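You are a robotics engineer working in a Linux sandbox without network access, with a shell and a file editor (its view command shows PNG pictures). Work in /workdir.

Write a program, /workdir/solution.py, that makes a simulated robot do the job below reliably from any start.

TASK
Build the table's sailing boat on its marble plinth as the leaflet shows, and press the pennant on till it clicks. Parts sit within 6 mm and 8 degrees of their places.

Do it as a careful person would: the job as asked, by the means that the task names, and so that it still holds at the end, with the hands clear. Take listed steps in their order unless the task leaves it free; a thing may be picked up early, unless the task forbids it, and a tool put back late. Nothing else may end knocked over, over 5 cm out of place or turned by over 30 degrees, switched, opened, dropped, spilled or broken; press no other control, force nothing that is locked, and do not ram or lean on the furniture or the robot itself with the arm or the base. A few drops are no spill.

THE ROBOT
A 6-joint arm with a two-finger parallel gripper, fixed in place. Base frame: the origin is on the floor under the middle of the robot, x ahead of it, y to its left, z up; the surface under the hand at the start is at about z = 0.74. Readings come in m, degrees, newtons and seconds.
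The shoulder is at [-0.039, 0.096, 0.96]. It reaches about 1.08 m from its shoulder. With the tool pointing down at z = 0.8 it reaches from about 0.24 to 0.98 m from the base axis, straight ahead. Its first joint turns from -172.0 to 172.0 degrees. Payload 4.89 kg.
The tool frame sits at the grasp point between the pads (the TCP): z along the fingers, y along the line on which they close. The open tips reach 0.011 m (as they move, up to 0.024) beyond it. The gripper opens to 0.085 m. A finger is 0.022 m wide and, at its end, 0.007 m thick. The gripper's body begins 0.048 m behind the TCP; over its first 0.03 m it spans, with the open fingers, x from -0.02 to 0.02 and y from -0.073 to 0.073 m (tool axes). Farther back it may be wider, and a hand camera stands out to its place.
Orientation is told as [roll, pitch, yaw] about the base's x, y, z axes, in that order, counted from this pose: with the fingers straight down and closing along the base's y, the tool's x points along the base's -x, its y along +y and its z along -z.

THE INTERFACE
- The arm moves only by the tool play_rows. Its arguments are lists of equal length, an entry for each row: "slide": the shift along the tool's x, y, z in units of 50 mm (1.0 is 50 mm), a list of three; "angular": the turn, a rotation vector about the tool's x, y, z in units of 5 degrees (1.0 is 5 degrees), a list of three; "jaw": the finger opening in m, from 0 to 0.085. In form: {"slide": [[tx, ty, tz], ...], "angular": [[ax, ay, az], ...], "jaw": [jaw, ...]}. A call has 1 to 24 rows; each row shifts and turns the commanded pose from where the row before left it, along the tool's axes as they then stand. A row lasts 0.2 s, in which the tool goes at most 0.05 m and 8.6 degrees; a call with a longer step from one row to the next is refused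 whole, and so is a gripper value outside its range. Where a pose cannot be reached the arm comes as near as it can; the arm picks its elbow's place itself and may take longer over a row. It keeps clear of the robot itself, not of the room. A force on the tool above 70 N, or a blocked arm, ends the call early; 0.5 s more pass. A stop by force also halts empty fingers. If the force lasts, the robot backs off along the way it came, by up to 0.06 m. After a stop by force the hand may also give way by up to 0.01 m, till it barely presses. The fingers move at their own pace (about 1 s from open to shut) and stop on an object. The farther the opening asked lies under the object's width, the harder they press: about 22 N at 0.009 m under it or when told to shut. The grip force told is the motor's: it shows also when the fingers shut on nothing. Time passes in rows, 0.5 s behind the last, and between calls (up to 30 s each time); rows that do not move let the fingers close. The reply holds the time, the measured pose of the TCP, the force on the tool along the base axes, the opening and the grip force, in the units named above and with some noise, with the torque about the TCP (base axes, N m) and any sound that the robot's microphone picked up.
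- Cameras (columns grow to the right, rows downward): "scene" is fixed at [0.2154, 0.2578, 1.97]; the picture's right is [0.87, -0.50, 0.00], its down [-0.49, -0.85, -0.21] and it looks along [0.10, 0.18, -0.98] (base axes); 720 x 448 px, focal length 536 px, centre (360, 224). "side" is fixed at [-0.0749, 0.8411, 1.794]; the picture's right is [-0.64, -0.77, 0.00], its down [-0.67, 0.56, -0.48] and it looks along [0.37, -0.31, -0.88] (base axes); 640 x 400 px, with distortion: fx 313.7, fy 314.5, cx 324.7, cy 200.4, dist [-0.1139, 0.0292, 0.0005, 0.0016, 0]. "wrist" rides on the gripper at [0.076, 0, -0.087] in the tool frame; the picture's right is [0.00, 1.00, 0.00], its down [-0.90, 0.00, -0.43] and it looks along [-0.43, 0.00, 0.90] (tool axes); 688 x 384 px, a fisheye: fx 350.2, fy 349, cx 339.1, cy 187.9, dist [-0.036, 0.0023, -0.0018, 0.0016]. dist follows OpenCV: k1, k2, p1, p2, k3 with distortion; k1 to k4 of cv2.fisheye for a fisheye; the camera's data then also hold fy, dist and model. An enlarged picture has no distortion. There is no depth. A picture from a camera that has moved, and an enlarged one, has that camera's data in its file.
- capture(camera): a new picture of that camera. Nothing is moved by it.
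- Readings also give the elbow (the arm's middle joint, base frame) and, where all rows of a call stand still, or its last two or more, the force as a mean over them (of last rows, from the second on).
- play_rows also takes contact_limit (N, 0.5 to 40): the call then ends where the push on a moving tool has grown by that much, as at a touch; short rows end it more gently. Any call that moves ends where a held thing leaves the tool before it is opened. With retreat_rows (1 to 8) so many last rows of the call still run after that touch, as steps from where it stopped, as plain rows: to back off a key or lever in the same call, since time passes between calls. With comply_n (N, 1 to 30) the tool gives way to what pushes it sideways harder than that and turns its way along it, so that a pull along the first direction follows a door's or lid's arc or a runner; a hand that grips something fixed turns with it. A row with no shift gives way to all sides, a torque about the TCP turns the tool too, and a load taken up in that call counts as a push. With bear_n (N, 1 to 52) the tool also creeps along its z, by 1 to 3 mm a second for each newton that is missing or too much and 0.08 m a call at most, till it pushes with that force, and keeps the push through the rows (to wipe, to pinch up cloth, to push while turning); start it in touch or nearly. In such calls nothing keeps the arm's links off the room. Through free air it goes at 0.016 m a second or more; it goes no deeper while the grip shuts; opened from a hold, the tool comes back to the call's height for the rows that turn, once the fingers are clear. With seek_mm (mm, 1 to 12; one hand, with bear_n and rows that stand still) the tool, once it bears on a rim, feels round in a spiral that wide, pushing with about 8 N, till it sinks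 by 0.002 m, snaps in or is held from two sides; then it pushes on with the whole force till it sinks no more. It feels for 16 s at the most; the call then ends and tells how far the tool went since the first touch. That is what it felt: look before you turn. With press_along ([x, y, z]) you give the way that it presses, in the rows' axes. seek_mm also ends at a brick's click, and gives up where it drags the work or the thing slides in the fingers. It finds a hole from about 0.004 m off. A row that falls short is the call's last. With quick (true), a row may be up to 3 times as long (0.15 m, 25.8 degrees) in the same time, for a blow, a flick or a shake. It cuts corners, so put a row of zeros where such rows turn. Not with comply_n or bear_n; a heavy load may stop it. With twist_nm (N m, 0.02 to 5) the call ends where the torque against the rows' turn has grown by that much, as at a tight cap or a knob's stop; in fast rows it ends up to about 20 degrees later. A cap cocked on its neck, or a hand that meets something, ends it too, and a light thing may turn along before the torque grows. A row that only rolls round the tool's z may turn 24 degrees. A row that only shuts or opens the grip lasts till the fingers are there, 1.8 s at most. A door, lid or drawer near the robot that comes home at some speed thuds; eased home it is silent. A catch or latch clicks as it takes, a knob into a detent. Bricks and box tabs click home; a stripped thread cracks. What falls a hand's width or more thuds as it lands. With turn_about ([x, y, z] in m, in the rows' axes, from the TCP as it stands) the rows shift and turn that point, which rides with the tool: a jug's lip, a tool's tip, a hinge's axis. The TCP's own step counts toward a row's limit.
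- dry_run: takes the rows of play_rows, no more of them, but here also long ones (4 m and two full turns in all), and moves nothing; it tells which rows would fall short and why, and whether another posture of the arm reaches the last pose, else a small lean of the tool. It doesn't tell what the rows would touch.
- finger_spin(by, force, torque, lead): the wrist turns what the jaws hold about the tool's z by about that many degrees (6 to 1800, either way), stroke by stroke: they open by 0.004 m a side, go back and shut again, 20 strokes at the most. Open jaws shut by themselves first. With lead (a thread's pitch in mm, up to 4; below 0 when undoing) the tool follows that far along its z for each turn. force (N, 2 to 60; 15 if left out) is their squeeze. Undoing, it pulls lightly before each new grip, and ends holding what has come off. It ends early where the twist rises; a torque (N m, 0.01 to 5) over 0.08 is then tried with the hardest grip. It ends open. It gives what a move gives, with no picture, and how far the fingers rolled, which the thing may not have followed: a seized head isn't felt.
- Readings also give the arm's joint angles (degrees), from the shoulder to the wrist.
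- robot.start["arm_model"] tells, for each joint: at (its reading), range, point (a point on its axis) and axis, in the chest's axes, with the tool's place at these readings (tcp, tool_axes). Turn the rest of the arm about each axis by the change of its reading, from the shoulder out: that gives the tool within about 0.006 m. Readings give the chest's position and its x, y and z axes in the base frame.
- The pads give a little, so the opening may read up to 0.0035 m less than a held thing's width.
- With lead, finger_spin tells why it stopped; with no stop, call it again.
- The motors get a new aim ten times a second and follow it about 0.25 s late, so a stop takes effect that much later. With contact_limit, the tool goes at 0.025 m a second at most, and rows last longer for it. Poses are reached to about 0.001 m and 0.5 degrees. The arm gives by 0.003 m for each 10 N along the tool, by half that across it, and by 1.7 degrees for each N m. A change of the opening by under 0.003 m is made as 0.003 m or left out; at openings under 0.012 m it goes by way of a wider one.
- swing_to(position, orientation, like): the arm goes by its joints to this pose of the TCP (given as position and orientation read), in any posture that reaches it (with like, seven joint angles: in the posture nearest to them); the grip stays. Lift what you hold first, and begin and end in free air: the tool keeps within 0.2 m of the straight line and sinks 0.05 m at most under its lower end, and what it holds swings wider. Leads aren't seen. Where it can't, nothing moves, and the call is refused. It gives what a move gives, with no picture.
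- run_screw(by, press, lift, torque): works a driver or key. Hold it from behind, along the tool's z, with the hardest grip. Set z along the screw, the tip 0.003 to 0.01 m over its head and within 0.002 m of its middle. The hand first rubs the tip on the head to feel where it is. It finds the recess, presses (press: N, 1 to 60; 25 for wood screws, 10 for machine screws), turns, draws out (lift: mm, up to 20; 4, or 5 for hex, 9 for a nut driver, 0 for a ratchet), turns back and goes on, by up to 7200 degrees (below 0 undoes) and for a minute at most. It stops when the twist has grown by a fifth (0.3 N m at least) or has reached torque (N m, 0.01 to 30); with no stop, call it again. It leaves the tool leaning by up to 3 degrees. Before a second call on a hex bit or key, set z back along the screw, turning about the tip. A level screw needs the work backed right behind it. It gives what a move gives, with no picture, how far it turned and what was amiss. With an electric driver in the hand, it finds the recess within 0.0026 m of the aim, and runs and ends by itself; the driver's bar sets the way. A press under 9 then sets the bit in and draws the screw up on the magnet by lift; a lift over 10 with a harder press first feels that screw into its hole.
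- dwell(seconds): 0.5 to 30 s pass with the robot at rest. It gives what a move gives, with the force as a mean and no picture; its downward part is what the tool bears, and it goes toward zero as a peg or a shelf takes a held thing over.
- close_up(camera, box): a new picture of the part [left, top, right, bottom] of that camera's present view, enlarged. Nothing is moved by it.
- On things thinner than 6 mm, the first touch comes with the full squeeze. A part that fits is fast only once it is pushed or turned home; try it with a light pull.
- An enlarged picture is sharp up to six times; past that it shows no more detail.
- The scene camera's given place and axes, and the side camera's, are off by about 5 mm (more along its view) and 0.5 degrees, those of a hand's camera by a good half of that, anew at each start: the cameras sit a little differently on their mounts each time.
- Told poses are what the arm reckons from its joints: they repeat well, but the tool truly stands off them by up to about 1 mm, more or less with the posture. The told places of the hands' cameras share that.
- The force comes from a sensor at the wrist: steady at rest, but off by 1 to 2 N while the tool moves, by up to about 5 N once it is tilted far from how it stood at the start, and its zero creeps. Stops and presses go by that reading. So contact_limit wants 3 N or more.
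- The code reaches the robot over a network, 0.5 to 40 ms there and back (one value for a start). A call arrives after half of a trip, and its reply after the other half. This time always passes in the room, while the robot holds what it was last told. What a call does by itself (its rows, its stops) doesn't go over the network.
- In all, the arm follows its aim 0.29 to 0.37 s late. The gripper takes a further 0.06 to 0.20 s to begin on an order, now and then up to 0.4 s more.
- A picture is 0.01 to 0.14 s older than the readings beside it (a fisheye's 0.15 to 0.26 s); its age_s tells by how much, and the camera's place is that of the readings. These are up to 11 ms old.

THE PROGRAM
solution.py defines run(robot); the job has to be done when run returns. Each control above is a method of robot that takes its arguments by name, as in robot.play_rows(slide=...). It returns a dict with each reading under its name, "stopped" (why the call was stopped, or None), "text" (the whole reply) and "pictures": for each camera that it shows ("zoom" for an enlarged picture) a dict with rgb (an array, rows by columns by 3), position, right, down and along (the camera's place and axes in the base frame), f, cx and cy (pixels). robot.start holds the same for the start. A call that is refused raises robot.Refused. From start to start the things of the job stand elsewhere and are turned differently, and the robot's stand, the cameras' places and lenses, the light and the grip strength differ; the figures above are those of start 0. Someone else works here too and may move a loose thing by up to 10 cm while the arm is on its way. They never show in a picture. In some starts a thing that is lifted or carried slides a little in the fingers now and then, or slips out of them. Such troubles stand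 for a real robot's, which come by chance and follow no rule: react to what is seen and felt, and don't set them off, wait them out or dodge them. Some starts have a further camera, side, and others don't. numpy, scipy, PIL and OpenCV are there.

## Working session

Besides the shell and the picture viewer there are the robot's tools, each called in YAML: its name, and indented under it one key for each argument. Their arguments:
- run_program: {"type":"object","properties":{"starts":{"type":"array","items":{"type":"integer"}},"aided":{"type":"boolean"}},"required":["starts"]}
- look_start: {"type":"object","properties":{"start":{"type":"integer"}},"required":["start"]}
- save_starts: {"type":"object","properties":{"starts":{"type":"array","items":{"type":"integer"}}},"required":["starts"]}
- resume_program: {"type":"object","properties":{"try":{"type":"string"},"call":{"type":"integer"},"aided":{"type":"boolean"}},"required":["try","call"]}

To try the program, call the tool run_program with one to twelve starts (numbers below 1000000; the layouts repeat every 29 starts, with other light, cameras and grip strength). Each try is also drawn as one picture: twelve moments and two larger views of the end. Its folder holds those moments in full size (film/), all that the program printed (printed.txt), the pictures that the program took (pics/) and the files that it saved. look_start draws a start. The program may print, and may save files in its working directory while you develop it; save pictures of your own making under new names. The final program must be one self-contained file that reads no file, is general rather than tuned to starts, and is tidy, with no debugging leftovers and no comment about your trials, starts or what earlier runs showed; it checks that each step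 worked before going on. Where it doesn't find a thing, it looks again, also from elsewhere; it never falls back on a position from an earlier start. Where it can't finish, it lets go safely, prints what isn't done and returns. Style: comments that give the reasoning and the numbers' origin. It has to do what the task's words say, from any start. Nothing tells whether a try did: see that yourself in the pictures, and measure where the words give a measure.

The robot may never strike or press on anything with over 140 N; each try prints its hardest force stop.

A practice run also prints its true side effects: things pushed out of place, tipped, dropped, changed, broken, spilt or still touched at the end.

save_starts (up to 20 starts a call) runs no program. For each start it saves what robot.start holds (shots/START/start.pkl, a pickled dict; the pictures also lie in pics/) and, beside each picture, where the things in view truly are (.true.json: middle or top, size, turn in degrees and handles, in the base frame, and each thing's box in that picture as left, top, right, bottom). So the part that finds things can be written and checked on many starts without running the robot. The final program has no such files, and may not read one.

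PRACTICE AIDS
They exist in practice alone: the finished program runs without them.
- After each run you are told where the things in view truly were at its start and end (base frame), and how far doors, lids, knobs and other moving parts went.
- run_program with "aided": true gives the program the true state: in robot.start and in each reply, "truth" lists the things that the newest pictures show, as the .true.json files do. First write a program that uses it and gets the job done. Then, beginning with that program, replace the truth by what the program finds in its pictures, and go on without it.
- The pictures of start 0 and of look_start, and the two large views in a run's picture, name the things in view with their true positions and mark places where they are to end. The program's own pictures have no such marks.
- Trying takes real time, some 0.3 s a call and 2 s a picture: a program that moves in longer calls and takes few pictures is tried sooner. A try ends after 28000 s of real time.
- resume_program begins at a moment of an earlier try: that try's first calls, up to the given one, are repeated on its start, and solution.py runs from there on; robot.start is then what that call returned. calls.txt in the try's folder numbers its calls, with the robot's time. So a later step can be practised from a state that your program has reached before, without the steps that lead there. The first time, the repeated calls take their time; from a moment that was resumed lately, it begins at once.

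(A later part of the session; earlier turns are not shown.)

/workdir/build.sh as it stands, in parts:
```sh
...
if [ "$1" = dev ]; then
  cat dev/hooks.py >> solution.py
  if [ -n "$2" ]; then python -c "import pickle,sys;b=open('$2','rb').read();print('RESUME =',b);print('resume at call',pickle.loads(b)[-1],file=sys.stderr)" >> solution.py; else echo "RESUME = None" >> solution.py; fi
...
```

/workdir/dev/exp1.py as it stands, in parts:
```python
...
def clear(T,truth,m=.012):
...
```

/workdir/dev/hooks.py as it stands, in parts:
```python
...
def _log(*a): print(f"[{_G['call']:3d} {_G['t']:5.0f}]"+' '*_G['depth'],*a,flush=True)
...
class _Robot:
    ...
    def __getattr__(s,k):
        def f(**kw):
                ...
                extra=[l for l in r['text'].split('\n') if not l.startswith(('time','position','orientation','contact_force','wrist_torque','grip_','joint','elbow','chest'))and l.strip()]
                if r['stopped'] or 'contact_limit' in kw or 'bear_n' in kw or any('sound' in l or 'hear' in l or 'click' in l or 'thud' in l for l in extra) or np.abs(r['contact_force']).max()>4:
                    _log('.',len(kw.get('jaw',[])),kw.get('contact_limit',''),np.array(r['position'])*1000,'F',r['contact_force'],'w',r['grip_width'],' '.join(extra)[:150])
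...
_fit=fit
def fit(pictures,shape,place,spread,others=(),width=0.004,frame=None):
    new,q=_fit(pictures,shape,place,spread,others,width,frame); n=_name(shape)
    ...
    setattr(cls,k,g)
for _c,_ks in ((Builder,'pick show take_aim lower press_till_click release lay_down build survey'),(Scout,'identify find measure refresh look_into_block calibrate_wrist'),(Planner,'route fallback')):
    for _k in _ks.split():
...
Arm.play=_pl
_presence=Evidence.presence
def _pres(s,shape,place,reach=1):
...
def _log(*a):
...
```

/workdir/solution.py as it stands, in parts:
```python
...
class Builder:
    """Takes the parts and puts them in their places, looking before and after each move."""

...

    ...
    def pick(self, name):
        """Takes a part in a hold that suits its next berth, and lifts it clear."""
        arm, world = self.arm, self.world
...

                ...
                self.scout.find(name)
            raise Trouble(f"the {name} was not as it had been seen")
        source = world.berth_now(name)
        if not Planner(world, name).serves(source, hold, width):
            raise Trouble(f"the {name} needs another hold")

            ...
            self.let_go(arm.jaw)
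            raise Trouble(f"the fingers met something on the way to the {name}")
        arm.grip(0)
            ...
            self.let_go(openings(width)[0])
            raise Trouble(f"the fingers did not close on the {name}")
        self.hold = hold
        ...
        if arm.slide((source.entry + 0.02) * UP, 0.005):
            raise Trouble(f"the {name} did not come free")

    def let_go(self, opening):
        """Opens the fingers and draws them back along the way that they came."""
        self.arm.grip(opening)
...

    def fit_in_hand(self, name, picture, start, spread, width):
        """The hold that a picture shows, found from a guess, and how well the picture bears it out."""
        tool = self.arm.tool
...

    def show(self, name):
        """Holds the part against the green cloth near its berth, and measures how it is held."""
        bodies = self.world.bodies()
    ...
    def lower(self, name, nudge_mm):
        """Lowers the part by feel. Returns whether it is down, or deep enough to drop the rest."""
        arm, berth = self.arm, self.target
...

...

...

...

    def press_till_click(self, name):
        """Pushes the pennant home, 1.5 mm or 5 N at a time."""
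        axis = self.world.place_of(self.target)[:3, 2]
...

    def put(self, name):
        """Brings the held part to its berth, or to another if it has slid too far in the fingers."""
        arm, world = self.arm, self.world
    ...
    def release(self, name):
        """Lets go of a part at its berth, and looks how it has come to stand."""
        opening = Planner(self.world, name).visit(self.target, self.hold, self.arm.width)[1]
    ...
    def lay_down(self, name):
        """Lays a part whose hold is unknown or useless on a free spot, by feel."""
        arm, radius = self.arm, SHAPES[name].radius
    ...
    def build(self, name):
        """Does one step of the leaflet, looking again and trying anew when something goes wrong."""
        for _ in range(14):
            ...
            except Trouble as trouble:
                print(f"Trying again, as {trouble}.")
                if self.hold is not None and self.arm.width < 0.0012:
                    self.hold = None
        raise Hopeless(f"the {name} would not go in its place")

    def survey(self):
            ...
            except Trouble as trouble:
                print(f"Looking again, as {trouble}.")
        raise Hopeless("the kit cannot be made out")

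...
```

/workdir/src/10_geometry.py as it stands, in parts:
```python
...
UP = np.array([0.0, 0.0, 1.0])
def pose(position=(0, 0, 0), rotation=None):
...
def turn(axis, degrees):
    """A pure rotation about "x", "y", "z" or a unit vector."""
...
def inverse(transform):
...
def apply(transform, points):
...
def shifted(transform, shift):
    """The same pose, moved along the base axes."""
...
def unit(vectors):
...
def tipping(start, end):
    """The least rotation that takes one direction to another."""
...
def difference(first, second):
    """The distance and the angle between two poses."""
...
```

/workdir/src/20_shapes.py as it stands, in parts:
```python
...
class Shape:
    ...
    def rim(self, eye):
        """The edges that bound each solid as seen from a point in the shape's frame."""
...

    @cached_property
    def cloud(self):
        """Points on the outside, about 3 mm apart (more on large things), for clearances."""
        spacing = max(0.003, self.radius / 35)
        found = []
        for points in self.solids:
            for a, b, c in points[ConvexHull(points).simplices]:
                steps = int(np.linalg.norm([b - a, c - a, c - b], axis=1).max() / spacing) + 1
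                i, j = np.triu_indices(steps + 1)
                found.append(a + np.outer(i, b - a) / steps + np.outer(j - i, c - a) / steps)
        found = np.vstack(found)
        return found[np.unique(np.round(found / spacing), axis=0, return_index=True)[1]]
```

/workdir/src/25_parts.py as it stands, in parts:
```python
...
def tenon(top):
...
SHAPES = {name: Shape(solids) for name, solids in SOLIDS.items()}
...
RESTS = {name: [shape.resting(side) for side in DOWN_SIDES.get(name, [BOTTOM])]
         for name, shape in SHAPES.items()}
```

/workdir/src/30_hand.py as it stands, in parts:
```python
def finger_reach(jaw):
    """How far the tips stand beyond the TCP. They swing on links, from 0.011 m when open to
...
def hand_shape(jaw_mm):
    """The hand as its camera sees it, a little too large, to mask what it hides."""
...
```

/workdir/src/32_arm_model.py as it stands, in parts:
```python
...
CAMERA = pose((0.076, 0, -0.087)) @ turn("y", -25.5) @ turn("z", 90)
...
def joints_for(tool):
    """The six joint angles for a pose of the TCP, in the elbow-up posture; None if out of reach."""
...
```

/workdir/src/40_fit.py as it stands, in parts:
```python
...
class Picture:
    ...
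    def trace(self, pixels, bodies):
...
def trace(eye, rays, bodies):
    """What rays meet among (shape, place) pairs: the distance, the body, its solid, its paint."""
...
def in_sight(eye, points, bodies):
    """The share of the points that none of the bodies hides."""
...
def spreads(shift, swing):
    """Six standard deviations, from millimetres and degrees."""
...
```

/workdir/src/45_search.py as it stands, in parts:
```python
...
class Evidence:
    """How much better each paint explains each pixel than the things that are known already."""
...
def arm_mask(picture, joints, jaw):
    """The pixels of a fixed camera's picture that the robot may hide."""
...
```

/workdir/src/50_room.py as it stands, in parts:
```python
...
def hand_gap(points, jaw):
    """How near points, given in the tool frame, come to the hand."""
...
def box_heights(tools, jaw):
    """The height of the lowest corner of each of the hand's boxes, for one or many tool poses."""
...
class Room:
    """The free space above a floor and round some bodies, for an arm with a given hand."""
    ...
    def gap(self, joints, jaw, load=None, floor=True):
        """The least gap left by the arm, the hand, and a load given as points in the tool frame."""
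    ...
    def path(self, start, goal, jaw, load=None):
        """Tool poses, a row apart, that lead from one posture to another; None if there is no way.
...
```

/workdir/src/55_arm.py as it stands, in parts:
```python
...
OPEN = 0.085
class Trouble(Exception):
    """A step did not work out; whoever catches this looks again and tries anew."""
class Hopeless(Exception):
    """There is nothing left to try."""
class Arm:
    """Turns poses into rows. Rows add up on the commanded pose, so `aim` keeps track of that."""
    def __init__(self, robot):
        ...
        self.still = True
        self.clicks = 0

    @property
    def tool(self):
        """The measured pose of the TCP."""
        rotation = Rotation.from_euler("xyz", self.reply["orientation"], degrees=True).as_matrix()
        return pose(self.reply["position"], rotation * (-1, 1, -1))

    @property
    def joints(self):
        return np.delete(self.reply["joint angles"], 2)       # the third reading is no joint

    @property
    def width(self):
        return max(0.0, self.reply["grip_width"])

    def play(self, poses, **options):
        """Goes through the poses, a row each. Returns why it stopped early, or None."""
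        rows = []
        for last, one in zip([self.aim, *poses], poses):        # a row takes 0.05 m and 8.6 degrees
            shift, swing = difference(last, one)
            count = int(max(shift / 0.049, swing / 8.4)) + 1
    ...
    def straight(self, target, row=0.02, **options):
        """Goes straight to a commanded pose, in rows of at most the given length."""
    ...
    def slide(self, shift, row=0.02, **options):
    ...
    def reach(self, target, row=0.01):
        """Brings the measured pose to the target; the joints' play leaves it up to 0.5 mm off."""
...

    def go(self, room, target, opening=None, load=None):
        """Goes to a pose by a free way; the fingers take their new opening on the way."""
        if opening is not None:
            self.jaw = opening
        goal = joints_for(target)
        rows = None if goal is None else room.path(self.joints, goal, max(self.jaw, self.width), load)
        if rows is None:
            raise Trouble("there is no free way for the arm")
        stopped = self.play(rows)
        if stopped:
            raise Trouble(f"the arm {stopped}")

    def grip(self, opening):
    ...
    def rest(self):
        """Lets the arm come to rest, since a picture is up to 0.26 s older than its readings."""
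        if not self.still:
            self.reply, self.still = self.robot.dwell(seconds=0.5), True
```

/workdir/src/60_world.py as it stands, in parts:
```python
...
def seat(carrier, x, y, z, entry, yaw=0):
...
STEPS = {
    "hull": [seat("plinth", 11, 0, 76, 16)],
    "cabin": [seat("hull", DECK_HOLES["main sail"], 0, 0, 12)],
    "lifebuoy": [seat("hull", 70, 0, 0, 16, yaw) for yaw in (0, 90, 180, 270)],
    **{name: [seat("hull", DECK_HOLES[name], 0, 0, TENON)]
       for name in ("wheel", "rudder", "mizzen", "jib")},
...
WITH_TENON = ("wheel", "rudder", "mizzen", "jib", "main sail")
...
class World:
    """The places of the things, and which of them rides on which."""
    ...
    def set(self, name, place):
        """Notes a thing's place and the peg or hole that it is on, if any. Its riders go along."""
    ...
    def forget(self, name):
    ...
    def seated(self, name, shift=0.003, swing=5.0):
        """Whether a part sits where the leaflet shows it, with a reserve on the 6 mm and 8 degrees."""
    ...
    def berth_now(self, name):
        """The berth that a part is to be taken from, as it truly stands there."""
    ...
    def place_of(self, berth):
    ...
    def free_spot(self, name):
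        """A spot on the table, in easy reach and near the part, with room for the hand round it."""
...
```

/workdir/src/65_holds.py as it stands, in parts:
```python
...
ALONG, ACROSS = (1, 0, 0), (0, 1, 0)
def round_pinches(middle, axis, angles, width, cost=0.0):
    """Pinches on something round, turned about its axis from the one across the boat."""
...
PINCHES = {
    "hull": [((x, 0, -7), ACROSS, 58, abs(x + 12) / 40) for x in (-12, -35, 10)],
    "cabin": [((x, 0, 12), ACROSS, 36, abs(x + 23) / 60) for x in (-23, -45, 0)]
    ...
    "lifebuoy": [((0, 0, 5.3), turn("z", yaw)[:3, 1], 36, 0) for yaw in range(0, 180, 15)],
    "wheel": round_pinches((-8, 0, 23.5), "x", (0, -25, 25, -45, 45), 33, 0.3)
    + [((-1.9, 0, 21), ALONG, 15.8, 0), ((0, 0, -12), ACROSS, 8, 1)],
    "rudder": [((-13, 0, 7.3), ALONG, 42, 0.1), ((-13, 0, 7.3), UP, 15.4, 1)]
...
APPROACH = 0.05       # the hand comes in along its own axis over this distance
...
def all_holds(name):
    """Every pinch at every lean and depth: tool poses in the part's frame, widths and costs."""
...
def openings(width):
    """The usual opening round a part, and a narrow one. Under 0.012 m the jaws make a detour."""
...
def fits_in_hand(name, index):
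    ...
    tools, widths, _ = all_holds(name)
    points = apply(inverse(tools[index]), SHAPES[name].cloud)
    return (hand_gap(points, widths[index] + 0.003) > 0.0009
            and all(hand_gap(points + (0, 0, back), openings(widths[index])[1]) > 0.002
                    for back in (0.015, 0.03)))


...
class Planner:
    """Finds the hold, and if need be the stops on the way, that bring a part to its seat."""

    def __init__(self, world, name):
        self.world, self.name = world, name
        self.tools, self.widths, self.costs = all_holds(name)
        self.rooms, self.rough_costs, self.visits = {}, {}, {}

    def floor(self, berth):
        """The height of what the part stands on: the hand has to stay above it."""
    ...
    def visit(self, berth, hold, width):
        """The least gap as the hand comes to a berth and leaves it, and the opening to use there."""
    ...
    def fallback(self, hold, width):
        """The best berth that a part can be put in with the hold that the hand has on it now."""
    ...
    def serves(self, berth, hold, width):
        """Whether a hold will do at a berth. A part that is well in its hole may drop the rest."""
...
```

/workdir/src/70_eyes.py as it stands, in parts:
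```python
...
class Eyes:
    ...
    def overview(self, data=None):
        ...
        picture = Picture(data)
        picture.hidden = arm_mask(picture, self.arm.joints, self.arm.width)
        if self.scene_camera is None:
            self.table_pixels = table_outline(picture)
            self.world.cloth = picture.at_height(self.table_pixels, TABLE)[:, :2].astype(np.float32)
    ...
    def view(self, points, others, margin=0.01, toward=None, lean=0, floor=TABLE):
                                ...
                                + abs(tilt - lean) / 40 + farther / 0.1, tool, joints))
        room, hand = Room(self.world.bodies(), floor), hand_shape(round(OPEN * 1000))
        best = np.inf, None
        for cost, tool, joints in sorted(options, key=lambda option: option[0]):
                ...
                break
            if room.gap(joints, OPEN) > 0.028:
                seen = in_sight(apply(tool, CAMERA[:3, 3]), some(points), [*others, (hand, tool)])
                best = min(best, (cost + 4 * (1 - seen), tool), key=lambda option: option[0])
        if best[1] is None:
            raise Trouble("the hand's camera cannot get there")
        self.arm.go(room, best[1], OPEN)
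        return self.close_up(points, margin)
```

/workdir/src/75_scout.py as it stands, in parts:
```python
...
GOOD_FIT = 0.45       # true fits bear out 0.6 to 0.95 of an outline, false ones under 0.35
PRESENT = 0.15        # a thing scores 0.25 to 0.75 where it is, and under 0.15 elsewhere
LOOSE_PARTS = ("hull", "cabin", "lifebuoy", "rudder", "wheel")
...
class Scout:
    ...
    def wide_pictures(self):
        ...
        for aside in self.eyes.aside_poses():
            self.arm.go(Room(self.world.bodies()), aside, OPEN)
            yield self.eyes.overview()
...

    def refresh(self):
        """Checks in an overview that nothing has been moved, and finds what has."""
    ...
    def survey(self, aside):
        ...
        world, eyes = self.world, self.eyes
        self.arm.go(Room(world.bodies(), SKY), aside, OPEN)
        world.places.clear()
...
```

```bash
cd /workdir
cat > dev/ed.py <<'E'
def sub(path, old, new):
    p='/workdir/src/'+path if not path.startswith(('dev/','/')) else path
    s=open(p).read()
    assert s.count(old)==1,(path,s.count(old),old[:60])
    open(p,'w').write(s.replace(old,new))
E
python - <<'E'
import sys; sys.path.insert(0,'dev')
from ed import sub
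sub('20_shapes.py','''    @cached_property
    def cloud(self):
        """Points on the outside, about 3 mm apart (more on large things), for clearances."""
        spacing = max(0.003, self.radius / 35)
        found = []
''','''    @cached_property
    def cloud(self):
        """Points on the outside, about 3 mm apart (more on large things), for clearances."""
        return self.surface(max(0.003, self.radius / 35))

    @cached_property
    def fine_cloud(self):
        return self.surface(max(0.001, self.radius / 130))

    def surface(self, spacing):
        found = []
''')
sub('60_world.py','seat("plinth", 11, 0, 76, 16)','seat("plinth", 10, 0, 76, 16)')
sub('65_holds.py','''    "hull": [((x, 0, -7), ACROSS, 58, abs(x + 12) / 40) for x in (-12, -35, 10)],''',
'''    "hull": [((x, 0, -7), ACROSS, 58, abs(x) / 40) for x in (0, -20, 20)],''')
sub('65_holds.py','''    "wheel": round_pinches((-8, 0, 23.5), "x", (0, -25, 25, -45, 45), 33, 0.3)
''','''    # The wheel rolls off single spokes, so each pad takes two.
    "wheel": round_pinches((-8, 0, 23.5), "x", (-22.5, 22.5, -67.5, 67.5), 32.3, 0.2)
''')
sub('65_holds.py','''    points = apply(inverse(tools[index]), SHAPES[name].cloud)
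    return (hand_gap(points, widths[index] + 0.003) > 0.0009
            and all(hand_gap(points + (0, 0, back), openings(widths[index])[1]) > 0.002
                    for back in (0.015, 0.03)))
''','''    back, width = inverse(tools[index]), widths[index]
    points = apply(back, SHAPES[name].cloud)
    if hand_gap(points, width + 0.003) < 0.0009 or any(
            hand_gap(points + (0, 0, way), openings(width)[1]) < 0.002 for way in (0.015, 0.03)):
        return False
    # A pad that lands 1.5 mm off must not press on a sail either: that would jam the tenon.
    x, y, z = apply(back, SHAPES[name].fine_cloud).T
    between_pads = (np.abs(x) < 0.0125) & (np.abs(z - finger_reach(width) + 0.019) < 0.0205)
    return np.all(np.abs(y[between_pads]) < width / 2 + 0.0005)
''')
sub('65_holds.py','''    def __init__(self, world, name):
        self.world, self.name = world, name
        self.tools, self.widths, self.costs = all_holds(name)
''','''    def __init__(self, world, name, failed=()):
        self.world, self.name = world, name
        self.tools, self.widths, self.costs = all_holds(name)
        for hold in failed:       # holds like one that has failed are tried last
            alike = np.linalg.norm(self.tools[:, :3] - hold[:3], axis=1) < (0.4, 0.4, 0.4, 0.012)
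            self.costs = self.costs + 0.8 * alike.all(1)
''')

# --- the arm knows what it holds
sub('55_arm.py','''        self.clicks = 0
''','''        self.clicks = 0
        self.part = None          # the name of the part that it holds
        self.hold = None          # the tool's pose in that part's frame
''')
sub('55_arm.py','''    def play(self, poses, **options):''','''    @property
    def held_place(self):
        return self.tool @ inverse(self.hold)

    @property
    def load(self):
        """The held part's points in the tool frame, if there is one."""
        return apply(inverse(self.hold), SHAPES[self.part].cloud) if self.part else None

    def carried(self, tool):
        """The held part as a body, with the tool at the given pose."""
        return [(SHAPES[self.part], tool @ inverse(self.hold))] if self.part else []

    def check_held(self):
        if self.part and self.width < 0.0012:       # the thinnest piece of the kit is a 2 mm flag
            name, self.part = self.part, None
            raise Trouble(f"the {name} has slipped out of the fingers")

    def play(self, poses, **options):''')
sub('55_arm.py','''    def go(self, room, target, opening=None, load=None):
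        """Goes to a pose by a free way; the fingers take their new opening on the way."""
        if opening is not None:
            self.jaw = opening
        goal = joints_for(target)
        rows = None if goal is None else room.path(self.joints, goal, max(self.jaw, self.width), load)
        if rows is None:
            raise Trouble("there is no free way for the arm")
        stopped = self.play(rows)
        if stopped:
''','''    def go(self, room, target, opening=OPEN):
        """Goes to a pose by a free way; empty fingers take their new opening on the way."""
        if not self.part:
            self.jaw = opening
        goal = joints_for(target)
        rows = goal is not None and room.path(self.joints, goal, max(self.jaw, self.width), self.load)
        if not rows:
            raise Trouble("there is no free way for the arm")
        stopped = self.play(rows)
        self.check_held()
        if stopped:
''')
sub('55_arm.py','''            self.reply, self.still = self.robot.dwell(seconds=0.5), True
''','''            self.feel()

    def feel(self):
        """The force on the tool at rest. Its zero depends on the tilt, so only changes count."""
        self.reply, self.still = self.robot.dwell(seconds=0.5), True
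        return np.array(self.reply["mean force"])
''')
sub('70_eyes.py','''        picture.hidden = arm_mask(picture, self.arm.joints, self.arm.width)
''','''        picture.hidden = arm_mask(picture, self.arm.joints, self.arm.width)
        picture.hand = self.arm.carried(self.arm.tool)
''')
sub('70_eyes.py','''        room, hand = Room(self.world.bodies(), floor), hand_shape(round(OPEN * 1000))
''','''        jaw = self.arm.width if self.arm.part else OPEN
        room, hand = Room(self.world.bodies(), floor), hand_shape(round(jaw * 1000))
''')
sub('70_eyes.py','''            if room.gap(joints, OPEN) > 0.028:
                seen = in_sight(apply(tool, CAMERA[:3, 3]), some(points), [*others, (hand, tool)])
''','''            if room.gap(joints, jaw, self.arm.load) > 0.028:
                screens = [*others, (hand, tool), *self.arm.carried(tool)]
                seen = in_sight(apply(tool, CAMERA[:3, 3]), some(points), screens)
''')
sub('70_eyes.py','''        self.arm.go(room, best[1], OPEN)
        return self.close_up(points, margin)
''','''        self.arm.go(room, best[1])
        picture = self.close_up(points, margin)
        picture.hand += self.arm.carried(self.arm.tool)
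        return picture
''')
sub('75_scout.py','self.arm.go(Room(self.world.bodies()), aside, OPEN)','self.arm.go(Room(self.world.bodies()), aside)')
sub('75_scout.py','self.arm.go(Room(world.bodies(), SKY), aside, OPEN)','self.arm.go(Room(world.bodies(), SKY), aside)')
E
cat > src/80_builder.py <<'E'


# --------------------------------------------------------------------------- building

BACK = pose((0, 0, -APPROACH))
HOVER = 0.012         # the part's lowest point is this far over its peg or hole for the last look
# Where to try next, in mm, if a part that seems well aimed lands on the rim. The chamfers take
# up about 1.2 mm, so these cover twice that.
NUDGES = [(0, 0), (0, 0), (1, 0), (-1, 0), (0, 1), (0, -1), (2, 0), (-2, 0), (0, 2), (0, -2)]


class Builder:
    """Takes the parts and puts them in their places, looking before and after each move."""

    def __init__(self, robot):
        self.arm, self.world = Arm(robot), World()
        self.eyes = Eyes(self.arm, self.world)
        self.scout = Scout(self.eyes)
        self.target = None        # the berth that the held part is going to
        self.failed_holds = {name: [] for name in STEPS}

    def carry_to(self, tool):
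        self.arm.go(Room(self.world.bodies()), tool)

    def pick(self, name):
        """Takes a part in a hold that suits its next berth, and lifts it clear."""
        arm, world = self.arm, self.world
        planner, source = Planner(world, name, self.failed_holds[name]), world.berth_now(name)
        index, self.target = planner.route(source)
        hold, width = planner.tools[index], planner.widths[index]
        opening = planner.visit(source, hold, width)[1]
        self.failed_holds[name].append(hold)
        arm.go(Room(world.bodies()), source.offset @ hold @ BACK, opening)

        # Someone may have moved the part while the arm was on its way.
        picture = self.eyes.close_up(apply(source.offset, SHAPES[name].cloud))
        if not self.scout.refit(name, [picture]):
            self.scout.relocate(name)
            raise Trouble(f"the {name} was not as it had been seen")
        source = world.berth_now(name)
        if not Planner(world, name).serves(source, hold, width):
            raise Trouble(f"the {name} needs another hold")

        self.reach_round(name, source.offset @ hold)
        unladen = arm.feel()
        arm.grip(0)
        if abs(arm.width - width) > 0.0045:       # the pads give by up to 3.5 mm
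            self.let_go(opening)
            raise Trouble(f"the fingers did not close on the {name}")

        # The hull weighs 1.8 N and the other parts under 0.6 N. A tenon that jams would take its
        # block along, which takes 2.5 N to tip.
        down, most = arm.aim, 4.0 if name == "hull" else 2.1
        for rise in (0.008, source.entry + 0.02):
            stopped = arm.straight(shifted(down, rise * UP), 0.004)
            if stopped or (unladen - arm.feel())[2] > most:
                arm.straight(down, 0.002, contact_limit=8)
                self.let_go(opening)
                raise Trouble(f"the {name} did not come free")
        self.failed_holds[name].pop()
        arm.part, arm.hold = name, hold
        world.forget(name)

    def reach_round(self, name, tool):
        """Brings the open fingers round a part, slowly and ready to stop at a touch."""
        arm = self.arm
        arm.straight(tool @ BACK)
        stopped = (arm.straight(tool @ pose((0, 0, -0.012)), 0.005, contact_limit=5)
                   or arm.straight(tool, 0.002, contact_limit=5))
        if not stopped:
            arm.reach(tool)
        elif difference(arm.tool, tool)[0] < 0.003:       # the tips have brushed the table
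            arm.slide(0.001 * UP)
        else:
            self.let_go(arm.jaw)
            raise Trouble(f"the fingers met something on the way to the {name}")

    def let_go(self, opening):
        """Opens the fingers and draws them back along the way that they came."""
        self.arm.grip(opening)
        self.arm.part = None
        self.arm.straight(self.arm.aim @ BACK, 0.008)

    def fit_in_hand(self, picture, start, spread, width):
        """The hold that a picture shows, found from a guess, and how well the picture bears it out."""
        tool = self.arm.tool
        place, quality = fit([picture], SHAPES[self.arm.part], tool @ inverse(start), spread,
                             self.world.bodies(), width, tool @ pose((0, 0, 0.012)))
        return inverse(place) @ tool, quality

    def hover_pose(self):
        return shifted(self.world.place_of(self.target) @ self.arm.hold, (self.target.entry + HOVER) * UP)

    def show(self):
        """Holds the part against the green cloth near its berth, and measures how it is held."""
        arm, bodies = self.arm, self.world.bodies()
        room, load, hover = Room(bodies), arm.load, self.hover_pose()
        best = np.inf, arm.aim
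        for up, out, yaw in product((0.02, 0.06, 0.12), (0, 0.05, 0.1, 0.15), range(0, 360, 45)):
            tool = shifted(hover, out * turn("z", yaw)[:3, 0] + up * UP)
            joints = joints_for(tool)
            if up + out < best[0] and joints is not None:
                eye = apply(tool, CAMERA[:3, 3])
                backed = np.mean(trace(eye, unit(apply(tool, some(load, 100)) - eye), bodies)[1] >= 0)
                cost = up + out + np.sqrt(backed)
                if cost < best[0] and room.gap(joints, arm.width, load) > 0.015:
                    best = cost, tool
        self.carry_to(best[1])
        picture = self.eyes.close_up(apply(arm.tool, load))

        # Between the pads a part can slide, and swing about the line on which they close. Round
        # parts also roll a little.
        spread = spreads((3, 0.5, 3), (3, 5, 5))
        hold, quality = self.fit_in_hand(picture, arm.hold, spread, 0.004)
        pads = pose((0, 0, 0.012))
        down = arm.tool[:3, :3].T @ -UP * (1, 0, 1)
        for swing, sunk in product((0, -15, 15, -35, 35), (0, 0.008)):
            if quality < 0.7:
                start = arm.hold @ inverse(pose(sunk * down) @ pads @ turn("y", swing) @ inverse(pads))
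                other = self.fit_in_hand(picture, start, 2 * spread, 0.008)
                if other[1] > quality + 0.03:
                    hold, quality = other
        if quality > GOOD_FIT:
            arm.hold = hold
        return quality > GOOD_FIT

    def take_aim(self):
        """Looks at the part and its berth in one picture. Returns whether both are as they were."""
        arm, world, berth = self.arm, self.world, self.target
        self.carry_to(self.hover_pose())
        shape = SHAPES[arm.part]
        foot = shape.cloud[shape.cloud[:, 2] < shape.low[2] + 0.04] if berth.carrier else shape.cloud
        picture = self.eyes.close_up(np.vstack([apply(arm.held_place, foot),
                                                apply(world.place_of(berth), (0, 0, 0))]), 0.025)
        hold, quality = self.fit_in_hand(picture, arm.hold, spreads((0.5, 0.2, 0.5), 0.5), 0.002)
        slid = np.linalg.norm(apply(inverse(hold), foot) - apply(inverse(arm.hold), foot), axis=1).max()
        if quality < FAIR_FIT or slid > 0.0015:
            return False
        arm.hold = hold
        if berth.carrier:
            place = world.places[berth.carrier]
            rocks = berth.carrier in WITH_TENON
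            others = [*world.bodies([berth.carrier]), *arm.carried(arm.tool)]
            place, quality = fit([picture], SHAPES[berth.carrier], place,
                                 spreads(0.5, 0.5 if rocks else (0.05, 0.05, 0.15)), others, 0.003,
                                 place if rocks else None)
            if quality < FAIR_FIT:
                self.scout.relocate(berth.carrier)
                return False
            world.set(berth.carrier, place)
        return True

    def lower(self, nudge_mm):
        """Lowers the part by feel. Returns whether it is down, or deep enough to drop the rest."""
        arm, berth = self.arm, self.target
        place = self.world.place_of(berth)
        axis = place[:3, 2] if berth.carrier else UP
        tool = place @ pose(np.r_[nudge_mm, 0] / 1000) @ arm.hold
        room_below = box_heights(tool, arm.width).min() - Planner(self.world, arm.part).floor(berth)
        lowest = max(-0.002, 0.0007 - room_below)
        # The arm gives by 0.15 mm for each newton across it, and by 0.03 rad for each N m.
        give = 0.00015 + 0.03 * (arm.hold[2, 3] - SHAPES[arm.part].low[2]) ** 2

        def height():
            return (arm.tool - tool)[:3, 3] @ axis

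        arm.reach(shifted(tool, (berth.entry + 0.003) * axis), 0.004)
        free = arm.feel()
        for _ in range(8):
            # A stop comes 0.25 s late, so 1 mm rows add only some 4 N to the limit.
            stopped = arm.slide((lowest - height()) * axis, 0.001, contact_limit=3.5)
            push = arm.feel() - free
            arm.check_held()
            sideways = push - (push @ axis) * axis
            if not (stopped and berth.carrier) or height() < max(lowest, 0) + 0.001 or push @ axis > 12:
                break
            # A chamfer or a wall pushes the part toward the middle, so the hand gives way to it.
            if np.linalg.norm(sideways) > 0.5:
                arm.slide(unit(sideways) * min(0.001, 0.0002 + give * np.linalg.norm(sideways)))
            elif height() > berth.entry - 0.002 and push @ axis > 3:        # flat on the rim
                break
        arm.slide(0.0003 * max(0.0, push @ axis - 1) * axis)        # the arm gives 0.3 mm a newton
        return height() < max(lowest + 0.005, berth.entry / 2)

    def press_till_click(self):
        """Pushes the pennant home, 1.5 mm or 5 N at a time."""
        axis = self.world.place_of(self.target)[:3, 2]
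        for _ in range(12):
            self.arm.slide(-0.0015 * axis, 0.001)
            if self.arm.clicks:
                break
            if self.arm.feel()[2] > 34:
                break
        self.arm.straight(self.arm.tool, 0.002)

    def put(self):
        """Brings the held part to its berth, or to another if it has slid too far in the fingers."""
        arm = self.arm
        arm.check_held()
        shown, nudges = False, iter(NUDGES)
        for _ in range(16):
            if not shown:
                if not self.show():
                    break
                planner = Planner(self.world, arm.part)
                if not planner.serves(self.target, arm.hold, arm.width):
                    self.target = planner.fallback(arm.hold, arm.width)
                    if self.target is None:
                        break
            shown = self.take_aim()
            if not shown:
                continue
            nudge_mm = next(nudges, None)
            if nudge_mm is None:
                break
            if self.lower(nudge_mm):
                if self.target in STEPS["pennant"]:
                    self.press_till_click()
                return self.release()
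            arm.slide((self.hover_pose() - arm.tool)[2, 3] * UP, 0.003)
        self.lay_down()

    def release(self):
        """Lets go of a part at its berth, and looks how it has come to stand."""
        arm, name = self.arm, self.arm.part
        opening = Planner(self.world, name).visit(self.target, arm.hold, arm.width)[1]
        self.let_go(opening or openings(arm.width)[1])
        place = self.world.place_of(self.target)
        self.world.set(name, place)
        picture = self.eyes.close_up(apply(place, SHAPES[name].cloud))
        if not self.scout.refit(name, [picture], slack=2):
            self.scout.relocate(name)

    def lay_down(self):
        """Lays a part whose hold is unknown or useless on a free spot, by feel."""
        arm, name = self.arm, self.arm.part
        spot = self.world.free_spot(name)
        level = tipping(arm.aim[:3, 2], -UP) @ pose(rotation=arm.aim[:3, :3])
        hangs = 0.024 - min(0.0, apply(level, arm.load)[:, 2].min())
        self.carry_to(shifted(level, spot + (hangs + SHAPES[name].radius / 2) * UP))
        arm.straight(shifted(level, spot + (finger_reach(arm.width) + 0.002) * UP), 0.002, contact_limit=3.5)
        self.let_go(OPEN)
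        if not self.scout.identify(name, pose(spot) @ RESTS[name][0]):
            self.world.forget(name)

    def build(self, name):
        """Does one step of the leaflet, looking again and trying anew when something goes wrong."""
        for _ in range(14):
            try:
                if not self.arm.part:
                    if name not in self.world.places:
                        self.scout.find(name)
                    if self.world.seated(name):
                        return
                    self.scout.refresh()
                    self.pick(name)
                self.put()
                if name == "hull" and self.world.seated(name):        # all else is aimed from it
                    self.scout.measure(name, (60, 240))
            except Trouble as trouble:
                print(f"Trying again, as {trouble}.")
        raise Hopeless(f"the {name} would not go in its place")

    def survey(self):
        self.eyes.overview(self.arm.robot.start["pictures"]["scene"])
        for aside in 2 * self.eyes.aside_poses():
            try:
                return self.scout.survey(aside)
            except Trouble as trouble:
                print(f"Looking again, as {trouble}.")
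        raise Hopeless("the kit cannot be made out")


def run(robot):
    builder = Builder(robot)
    builder.survey()
    for name in STEPS:
        builder.build(name)
    builder.arm.go(Room(builder.world.bodies()), builder.eyes.aside_poses()[0])
E
python - <<'E'
import sys; sys.path.insert(0,'dev')
from ed import sub
sub('75_scout.py','''PRESENT = 0.15 ''','''FAIR_FIT = 0.3        # enough to confirm a place that is known already
PRESENT = 0.15 ''')
sub('75_scout.py','''    def refresh(self):''','''    def relocate(self, name):
        """Finds a thing that a picture did not show as expected: first from two other sides."""
        if self.measure(name, (90, 210), 0.008, 4):
            return
        # It may have been moved together with what it rides on.
        base, stayed = name, self.world.places[name]
        while self.world.berths[base]:
            base = self.world.berths[base].carrier
        if base != name:
            if not self.measure(base, (60, 150), 0.008):
                self.find(base)
            if self.measure(name, (60, 180), 0.008, 4):
                return
        if not self.identify(name, stayed):
            self.find(name)

    def refresh(self):''')
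sub('dev/hooks.py',"'identify find measure","'relocate identify find measure")
sub('dev/hooks.py',"""or np.abs(r['contact_force']).max()>4:""","""or np.abs(r['contact_force']).max()>7:""")
sub('dev/hooks.py',"""_presence=Evidence.presence""","""_feel=Arm.feel
def _fl(s):
    r=_feel(s)
    if __import__('sys')._getframe(1).f_code.co_name!='rest': _log('feel',r,s.tool[:3,3]*1000,s.width)
    return r
Arm.feel=_fl
_presence=Evidence.presence""")
E
./build.sh dev; cat dev/t6.py; time python dev/t6.py 0 1 2 2>&1 | cut -c1-200
```

```text
# offline planner test
from lib import *
W=pickle.load(open('/workdir/dev/worlds.pkl','rb'))
def world(i):
    w=World(); places,w.cloth=W[i]
    for n in ["leaflet","plinth",*SPARE_X,*STEPS]: w.set(n,places[n].copy())
    return w
if __name__=='__main__':
  for i in map(int,sys.argv[1:]):
    w=world(i); print('== start',i); j=np.delete(start(i)['joint angles'],2)
    for name in STEPS:
        for leg in range(4):
            t=time.process_time()
            src=w.berth_now(name)
            P=Planner(w,name)
            try: idx,berth=P.route(src)
            except Trouble as e:
                print('  FAIL',e,round(time.process_time()-t,1)); berth=STEPS[name][0]; w.set(name,w.place_of(berth)); break
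            hold,width=P.tools[idx],P.widths[idx]
            g=[P.visit(b,hold,width) for b in (src,berth)]
            lean=[angle_between((w.place_of(b)@hold)[:3,2],-UP) for b in (src,berth)]
            t1=time.process_time()
            a=joints_for(w.place_of(src)@hold@pose((0,0,-APPROACH)))
            p1=Room(w.bodies()).path(j,a,g[0][1])
            a=joints_for(shifted(w.place_of(src)@hold,(src.entry+.02)*UP)); b=joints_for(shifted(w.place_of(berth)@hold,(berth.entry+.012)*UP))
            p2=Room(w.bodies([name])).path(a,b,width,apply(inverse(hold),SHAPES[name].cloud))
            j=joints_for(w.place_of(berth)@hold@pose((0,0,-APPROACH)))
            print(f'  {name:9s}->{str(berth.carrier):14s} w{width*1000:4.0f} tcp{np.round(hold[:3,3]*1000)} z{np.round(hold[:3,2],2)} lean{np.round(lean)} gaps{[round(x[0]*1000,1) for x in g]} sight {tenon_in_sight(name,hold,width):.2f} rows {p1 and len(p1)} {p2 and len(p2)} t {t1-t:.1f} {time.process_time()-t1:.1f}',flush=True)
            w.set(name,w.place_of(berth))
            if berth in STEPS[name]: break
== start 0
  hull     ->plinth         w  58 tcp[-0.  0. -3.] z[ 0.  0. -1.] lean[0. 0.] gaps[np.float64(32.2), 40.0] sight 0.00 rows 14 38 t 1.9 0.7
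  cabin    ->hull           w  36 tcp[-23.   0.  28.] z[ 0.  0. -1.] lean[0. 0.] gaps[40.0, 20.8] sight 0.00 rows 26 22 t 0.1 0.2
  lifebuoy ->hull           w  36 tcp[ 0. -0. 26.] z[-0.  0. -1.] lean[0. 0.] gaps[40.0, 14.9] sight 0.25 rows 22 25 t 0.4 0.3
  wheel    ->fittings block w  32 tcp[-20.   6.  37.] z[ 0.64 -0.29 -0.71] lean[50. 45.] gaps[32.9, 40.0] sight 0.75 rows 19 33 t 2.1 0.4
  wheel    ->hull           w  32 tcp[-8.  5. 35.] z[ 0.   -0.38 -0.92] lean[23. 22.] gaps[40.0, 19.0] sight 0.75 rows 29 42 t 0.4 0.1
  rudder   ->None           w  42 tcp[-13.  20.  15.] z[ 0.   -0.77 -0.64] lean[35. 52.] gaps[np.float64(11.2), 40.0] sight 0.75 rows 43 34 t 1.5 0.2
  rudder   ->hull           w  12 tcp[ 3.  0. 27.] z[-0.17  0.   -0.98] lean[25. 10.] gaps[40.0, 7.2] sight 0.50 rows 18 56 t 0.2 0.2
  mizzen   ->hull           w  11 tcp[  4.  -1. 114.] z[-0.33  0.09 -0.94] lean[18. 20.] gaps[13.1, 40.0] sight 0.50 rows 29 8 t 1.3 0.1
  jib      ->hull           w   8 tcp[ 2.  0. 31.] z[-0.17  0.   -0.98] lean[ 8. 10.] gaps[29.2, 13.0] sight 0.50 rows 34 9 t 0.4 0.1
  main sail->hull           w  11 tcp[ -0.   0. 166.] z[ 0.  0. -1.] lean[2. 0.] gaps[40.0, 11.6] sight 0.50 rows 30 25 t 0.6 0.2
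  pennant  ->main sail      w  15 tcp[-0.  0. 28.] z[ 0.  0. -1.] lean[0. 0.] gaps[40.0, 9.2] sight 1.00 rows 29 13 t 0.1 0.1
== start 1
  hull     ->plinth         w  58 tcp[-0.  0. -3.] z[ 0.  0. -1.] lean[0. 0.] gaps[14.9, 40.0] sight 0.00 rows 19 7 t 0.0 0.1
  cabin    ->hull           w  36 tcp[-23.   0.  28.] z[ 0.  0. -1.] lean[0. 0.] gaps[35.6, 20.8] sight 0.00 rows 22 24 t 0.0 0.1
  lifebuoy ->hull           w  36 tcp[-1.  4. 26.] z[-0.  0. -1.] lean[0. 0.] gaps[np.float64(8.1), 15.0] sight 0.25 rows 31 35 t 1.8 0.4
  wheel    ->None           w  32 tcp[-24.  -0.  24.] z[1. 0. 0.] lean[0. 0.] gaps[37.0, 40.0] sight 0.75 rows 20 19 t 3.0 0.1
  wheel    ->hull           w  32 tcp[-20.  -6.  37.] z[ 0.64  0.29 -0.71] lean[50. 45.] gaps[40.0, 20.4] sight 0.75 rows 12 28 t 0.0 0.1
  rudder   ->None           w  42 tcp[-13.  20.  15.] z[ 0.   -0.77 -0.64] lean[35. 52.] gaps[12.9, 40.0] sight 0.75 rows 21 33 t 0.3 0.2
  rudder   ->hull           w  12 tcp[-13.   0.  27.] z[ 0.  0. -1.] lean[15.  0.] gaps[40.0, 40.0] sight 0.50 rows 16 33 t 0.0 0.1
  mizzen   ->hull           w  11 tcp[  4.  -1. 114.] z[-0.33  0.09 -0.94] lean[18. 20.] gaps[13.1, 40.0] sight 0.50 rows 27 10 t 0.7 0.1
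  jib      ->hull           w   8 tcp[ 2.  0. 31.] z[-0.17  0.   -0.98] lean[ 8. 10.] gaps[29.2, 12.9] sight 0.50 rows 32 8 t 0.0 0.1
  main sail->hull           w  11 tcp[ -0.   0. 166.] z[ 0.  0. -1.] lean[2. 0.] gaps[40.0, 11.6] sight 0.50 rows 30 18 t 0.0 0.3
  pennant  ->main sail      w  15 tcp[-0.  0. 28.] z[ 0.  0. -1.] lean[0. 0.] gaps[40.0, 9.2] sight 1.00 rows 26 12 t 0.0 0.1
== start 2
  hull     ->plinth         w  58 tcp[-0.  0. -3.] z[ 0.  0. -1.] lean[0. 0.] gaps[40.0, 40.0] sight 0.00 rows 15 30 t 0.0 0.1
  cabin    ->hull           w  36 tcp[-23.   0.  28.] z[ 0.  0. -1.] lean[0. 0.] gaps[40.0, 20.8] sight 0.00 rows 27 20 t 0.0 0.2
  lifebuoy ->hull           w  36 tcp[ 0. -0. 26.] z[-0.  0. -1.] lean[0. 0.] gaps[34.4, 14.9] sight 0.25 rows 16 18 t 0.1 0.2
  wheel    ->hull           w  32 tcp[-20.  -6.  37.] z[ 0.64  0.29 -0.71] lean[50. 45.] gaps[np.float64(9.9), 18.8] sight 0.75 rows 44 45 t 0.0 0.2
  rudder   ->None           w  42 tcp[-13.  20.  15.] z[ 0.   -0.77 -0.64] lean[35. 52.] gaps[34.8, np.float64(32.0)] sight 0.50 rows 17 34 t 0.3 0.1
  rudder   ->hull           w  12 tcp[-13.   0.  27.] z[ 0.  0. -1.] lean[15.  0.] gaps[40.0, 40.0] sight 0.50 rows 17 15 t 0.0 0.1
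  mizzen   ->hull           w  11 tcp[  4.  -1. 114.] z[-0.33  0.09 -0.94] lean[18. 20.] gaps[13.1, 40.0] sight 0.50 rows 29 12 t 0.7 0.1
  jib      ->hull           w   8 tcp[ 2.  0. 31.] z[-0.17  0.   -0.98] lean[ 8. 10.] gaps[29.2, 13.0] sight 0.50 rows 33 8 t 0.0 0.1
  main sail->hull           w  11 tcp[ -0.   0. 166.] z[ 0.  0. -1.] lean[2. 0.] gaps[40.0, 11.6] sight 0.50 rows 32 17 t 0.0 0.3
  pennant  ->main sail      w  15 tcp[-0.  0. 28.] z[ 0.  0. -1.] lean[0. 0.] gaps[40.0, 9.2] sight 1.00 rows 28 12 t 0.0 0.1
real	0m22.145s
user	0m22.395s
sys	0m0.181s
```

run_program:
  starts: [0,1]
  aided: true

```text
start 0: the program ran to its end; ended at 490 s after 324 calls; force stops 0; side effects: none; picture: runs/016_start0/film.png
truly, at the start (base frame, m): boat hull middle [0.327, 0.724, 0.771], turned 126.0 degrees; blue cabin middle [0.787, 0.045, 0.75], turned -19.0 degrees; red lifebuoy middle [0.023, 0.821, 0.745], turned -62.0 degrees; steering wheel middle [0.055, 0.67, 0.748], turned 14.0 degrees; boat rudder middle [0.67, 0.378, 0.746], turned -53.0 degrees; blue mizzen sail middle [0.242, 0.52, 0.816], turned -34.0 degrees; orange jib sail middle [0.656, 0.205, 0.83], turned -33.0 degrees; white main sail middle [0.265, 0.589, 0.846], turned -34.0 degrees; red pennant middle [0.647, 0.128, 0.781], turned -33.0 degrees; sail block middle [0.238, 0.565, 0.755], turned -34.0 degrees; marble plinth middle [0.428, 0.428, 0.763], turned -45.0 degrees
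truly, at the end (base frame, m): boat hull middle [0.435, 0.421, 0.801], turned -45.0 degrees; blue cabin middle [0.43, 0.426, 0.826], turned -45.0 degrees; red lifebuoy middle [0.485, 0.37, 0.822], turned 135.0 degrees; steering wheel middle [0.14, 0.397, 0.75], turned -96.0 degrees; boat rudder middle [0.67, 0.378, 0.746], turned -53.0 degrees; blue mizzen sail middle [0.242, 0.52, 0.816], turned -34.0 degrees; orange jib sail middle [0.656, 0.205, 0.83], turned -33.0 degrees; white main sail middle [0.265, 0.589, 0.846], turned -34.0 degrees; red pennant middle [0.647, 0.128, 0.781], turned -33.0 degrees; sail block middle [0.238, 0.565, 0.755], turned -34.0 degrees; marble plinth middle [0.428, 0.428, 0.763], turned -45.0 degrees
no hold brings the wheel to its place.
[315   435]  refresh
[316   435]  presence asse 0.53/1.0, asse 0.61/0.5, asse 0.75/1.0, rudd 0.55/1.0, whee 0.00/0.0
[316   435]  pick wheel
[316   435]   route
Trying again, as no hold brings the wheel to its place.
[316   435]  refresh
[317   435]  presence asse 0.53/1.0, asse 0.61/0.5, asse 0.75/1.0, rudd 0.55/1.0, whee 0.00/0.0
[317   435]  pick wheel
[317   435]   route
Trying again, as no hold brings the wheel to its place.
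[317   435]  refresh
[318   435]  presence asse 0.53/1.0, asse 0.61/0.5, asse 0.75/1.0, rudd 0.55/1.0, whee 0.00/0.0
[318   435]  pick wheel
[318   435]   route
Trying again, as no hold brings the wheel to its place.
[318   435]  refresh
[319   435]  presence asse 0.53/1.0, asse 0.61/0.5, asse 0.75/1.0, rudd 0.56/1.0, whee 0.00/0.0
[319   435]  pick wheel
[319   435]   route
Trying again, as no hold brings the wheel to its place.
[319   435]  refresh
[320   435]  presence asse 0.53/1.0, asse 0.60/0.5, asse 0.75/1.0, rudd 0.55/1.0, whee 0.00/0.0
[320   435]  pick wheel
[320   435]   route
Trying again, as no hold brings the wheel to its place.
[320   435]  refresh
[321   435]  presence asse 0.53/1.0, asse 0.61/0.5, asse 0.75/1.0, rudd 0.55/1.0, whee 0.00/0.0
[321   435]  pick wheel
[321   435]   route
Trying again, as no hold brings the wheel to its place.
[321   435]  refresh
[322   435]  presence asse 0.53/1.0, asse 0.60/0.5, asse 0.75/1.0, rudd 0.55/1.0, whee 0.00/0.0
[322   435]  pick wheel
[322   435]   route
Trying again, as no hold brings the wheel to its place.
[322   435]  refresh
[323   435]  presence asse 0.53/1.0, asse 0.61/0.5, asse 0.75/1.0, rudd 0.55/1.0, whee 0.00/0.0
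[323   435]  pick wheel
[323   435]   route
Trying again, as no hold brings the wheel to its place.
[323   435]  refresh
[324   435]  presence asse 0.53/1.0, asse 0.61/0.5, asse 0.75/1.0, rudd 0.55/1.0, whee 0.00/0.0
[324   435]  pick wheel
[324   435]   route
Trying again, as no hold brings the wheel to its place.
Traceback (most recent call last):
  File "solution.py", line 2179, in run
    try: _run(_Robot(robot))
         ~~~~^^^^^^^^^^^^^^^
  File "solution.py", line 2088, in run
    builder.build(name)
    ~~~~~~~~~~~~~^^^^^^
  File "solution.py", line 2134, in g
    try: r=f(s,*a,**kw)
           ~^^^^^^^^^^^
  File "solution.py", line 2072, in build
    raise Hopeless(f"the {name} would not go in its place")
<run_path>.Hopeless: the wheel would not go in its place
[324   435] end cpu 102.965375574 pics 84

start 1: the program ran to its end; ended at 1225 s after 898 calls; force stops 0; side effects: none; picture: runs/016_start1/film.png
truly, at the start (base frame, m): boat hull middle [0.595, 0.483, 0.771], turned -43.0 degrees; blue cabin middle [0.818, 0.195, 0.75], turned -177.0 degrees; red lifebuoy middle [0.307, 0.844, 0.745], turned 47.0 degrees; steering wheel middle [0.354, 0.399, 0.748], turned 8.0 degrees; boat rudder middle [0.636, 0.54, 0.746], turned -39.0 degrees; blue mizzen sail middle [0.359, 0.635, 0.816], turned -32.0 degrees; orange jib sail middle [0.666, 0.212, 0.83], turned -53.0 degrees; white main sail middle [0.379, 0.706, 0.846], turned -32.0 degrees; red pennant middle [0.63, 0.143, 0.781], turned -53.0 degrees; marble plinth middle [0.499, 0.428, 0.763], turned -45.0 degrees; sail block middle [0.353, 0.681, 0.755], turned -32.0 degrees
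truly, at the end (base frame, m): boat hull middle [0.506, 0.421, 0.801], turned -45.0 degrees; blue cabin middle [0.501, 0.425, 0.826], turned -45.0 degrees; red lifebuoy middle [0.556, 0.371, 0.822], turned 45.0 degrees; steering wheel middle [0.455, 0.47, 0.825], turned -45.0 degrees; boat rudder middle [0.389, 0.536, 0.81], turned -45.0 degrees; blue mizzen sail middle [0.412, 0.513, 0.861], turned -45.0 degrees; orange jib sail middle [0.559, 0.389, 0.881], turned -40.0 degrees; white main sail middle [0.482, 0.445, 0.892], turned -45.0 degrees; red pennant middle [0.501, 0.428, 0.991], turned -45.0 degrees
9] 0.0152
[879  1201]   . 2  [ 511.   417.1 1008.1] F [-1.0, -0.3, 15.2] w 0.0152 heard: snap
[879  1201]   aim off [7.53 0.4 ] [ 31.3  17.2  90.2 108.1  92.9  74.7]
[880  1202]   . 0  [ 511.1  417.4 1008.1] F [-0.9, -0.2, 15.1] w 0.0152 mean force: [-0.89, -0.39, 15.18]
[880  1202]   feel [-0.89 -0.39 15.18] [ 511.1  417.4 1008.1] 0.0152
[881  1203]   . 2  [ 511.6  417.7 1008.1] F [-0.9, -0.5, 17.4] w 0.0152 
[881  1203]   aim off [9.05 0.3 ] [ 31.4  17.3  90.1 108.   92.9  74.8]
[882  1204]   . 0  [ 511.6  417.8 1008.1] F [-1.1, -0.3, 17.3] w 0.0152 mean force: [-0.93, -0.34, 17.23]
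[882  1204]   feel [-0.93 -0.34 17.23] [ 511.6  417.8 1008.1] 0.0152
[883  1205]   . 2  [ 511.2  417.5 1008. ] F [-1.0, 0.1, 21.1] w 0.0152 
[883  1205]   aim off [10.43  0.5 ] [ 31.4  17.2  90.3 108.3  92.9  74.8]
[884  1206]   . 0  [ 511.2  417.5 1008. ] F [-1.1, 0.1, 21.1] w 0.0152 mean force: [-1.03, 0.16, 21.12]
[884  1206]   feel [-1.03  0.16 21.12] [ 511.2  417.5 1008. ] 0.0152
[885  1207]   . 2  [ 512.1  417.5 1008. ] F [-1.2, 0.3, 23.4] w 0.0152 
[885  1207]   aim off [11.96  0.6 ] [ 31.3  17.3  90.2 108.3  92.9  74.7]
[886  1208]   . 0  [ 511.9  417.7 1007.9] F [-1.2, 0.3, 23.3] w 0.0152 mean force: [-1.12, 0.26, 23.28]
[886  1208]   feel [-1.12  0.26 23.28] [ 511.9  417.7 1007.9] 0.0152
[887  1209]   . 2  [ 512.1  417.4 1007.9] F [-0.9, 0.3, 25.2] w 0.0152 
[887  1209]   aim off [13.35  0.62] [ 31.3  17.3  90.3 108.5  92.9  74.8]
[888  1210]   . 0  [ 512.1  417.6 1007.9] F [-0.9, 0.1, 25.1] w 0.0152 mean force: [-0.98, 0.19, 25.24]
[888  1210]   feel [-0.98  0.19 25.24] [ 512.1  417.6 1007.9] 0.0152
[889  1212]   . 2  [ 511.8  417.9 1006.3] F [-1.2, 0.2, 26.5] w 0.0152 
[889  1212]   aim off [13.26  0.65] [ 31.4  17.4  90.4 108.7  93.   74.8]
[890  1212]   . 0  [ 511.8  417.9 1006.3] F [-0.9, 0.2, 26.6] w 0.0152 mean force: [-1.05, 0.2, 26.51]
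[890  1212]   feel [-1.05  0.2  26.51] [ 511.8  417.9 1006.3] 0.0152
[891  1214]   . 2  [ 512.2  417.3 1004.8] F [-0.6, -0.1, 25.9] w 0.0152 
[891  1214]   aim off [13.25  0.65] [ 31.3  17.4  90.5 108.9  93.   74.8]
[892  1215]   . 0  [ 512.2  417.3 1004.7] F [-0.6, 0.0, 25.8] w 0.0152 mean force: [-0.49, 0.0, 25.87]
[892  1215]   feel [-0.49  0.   25.87] [ 512.2  417.3 1004.7] 0.0152
[893  1217]  release
[897  1221]   fit#201 pennant q=0.82 moved [0.06 0.78 1.06] [-0.29 -0.17 -0.12] err [-1.03  0.73  0.39]
[897  1221] DONE pennant [0.06 0.78 1.06] [-0.29 -0.17 -0.12] cpu 70 pics 116
[898  1225] end cpu 70.453394702 pics 116
```

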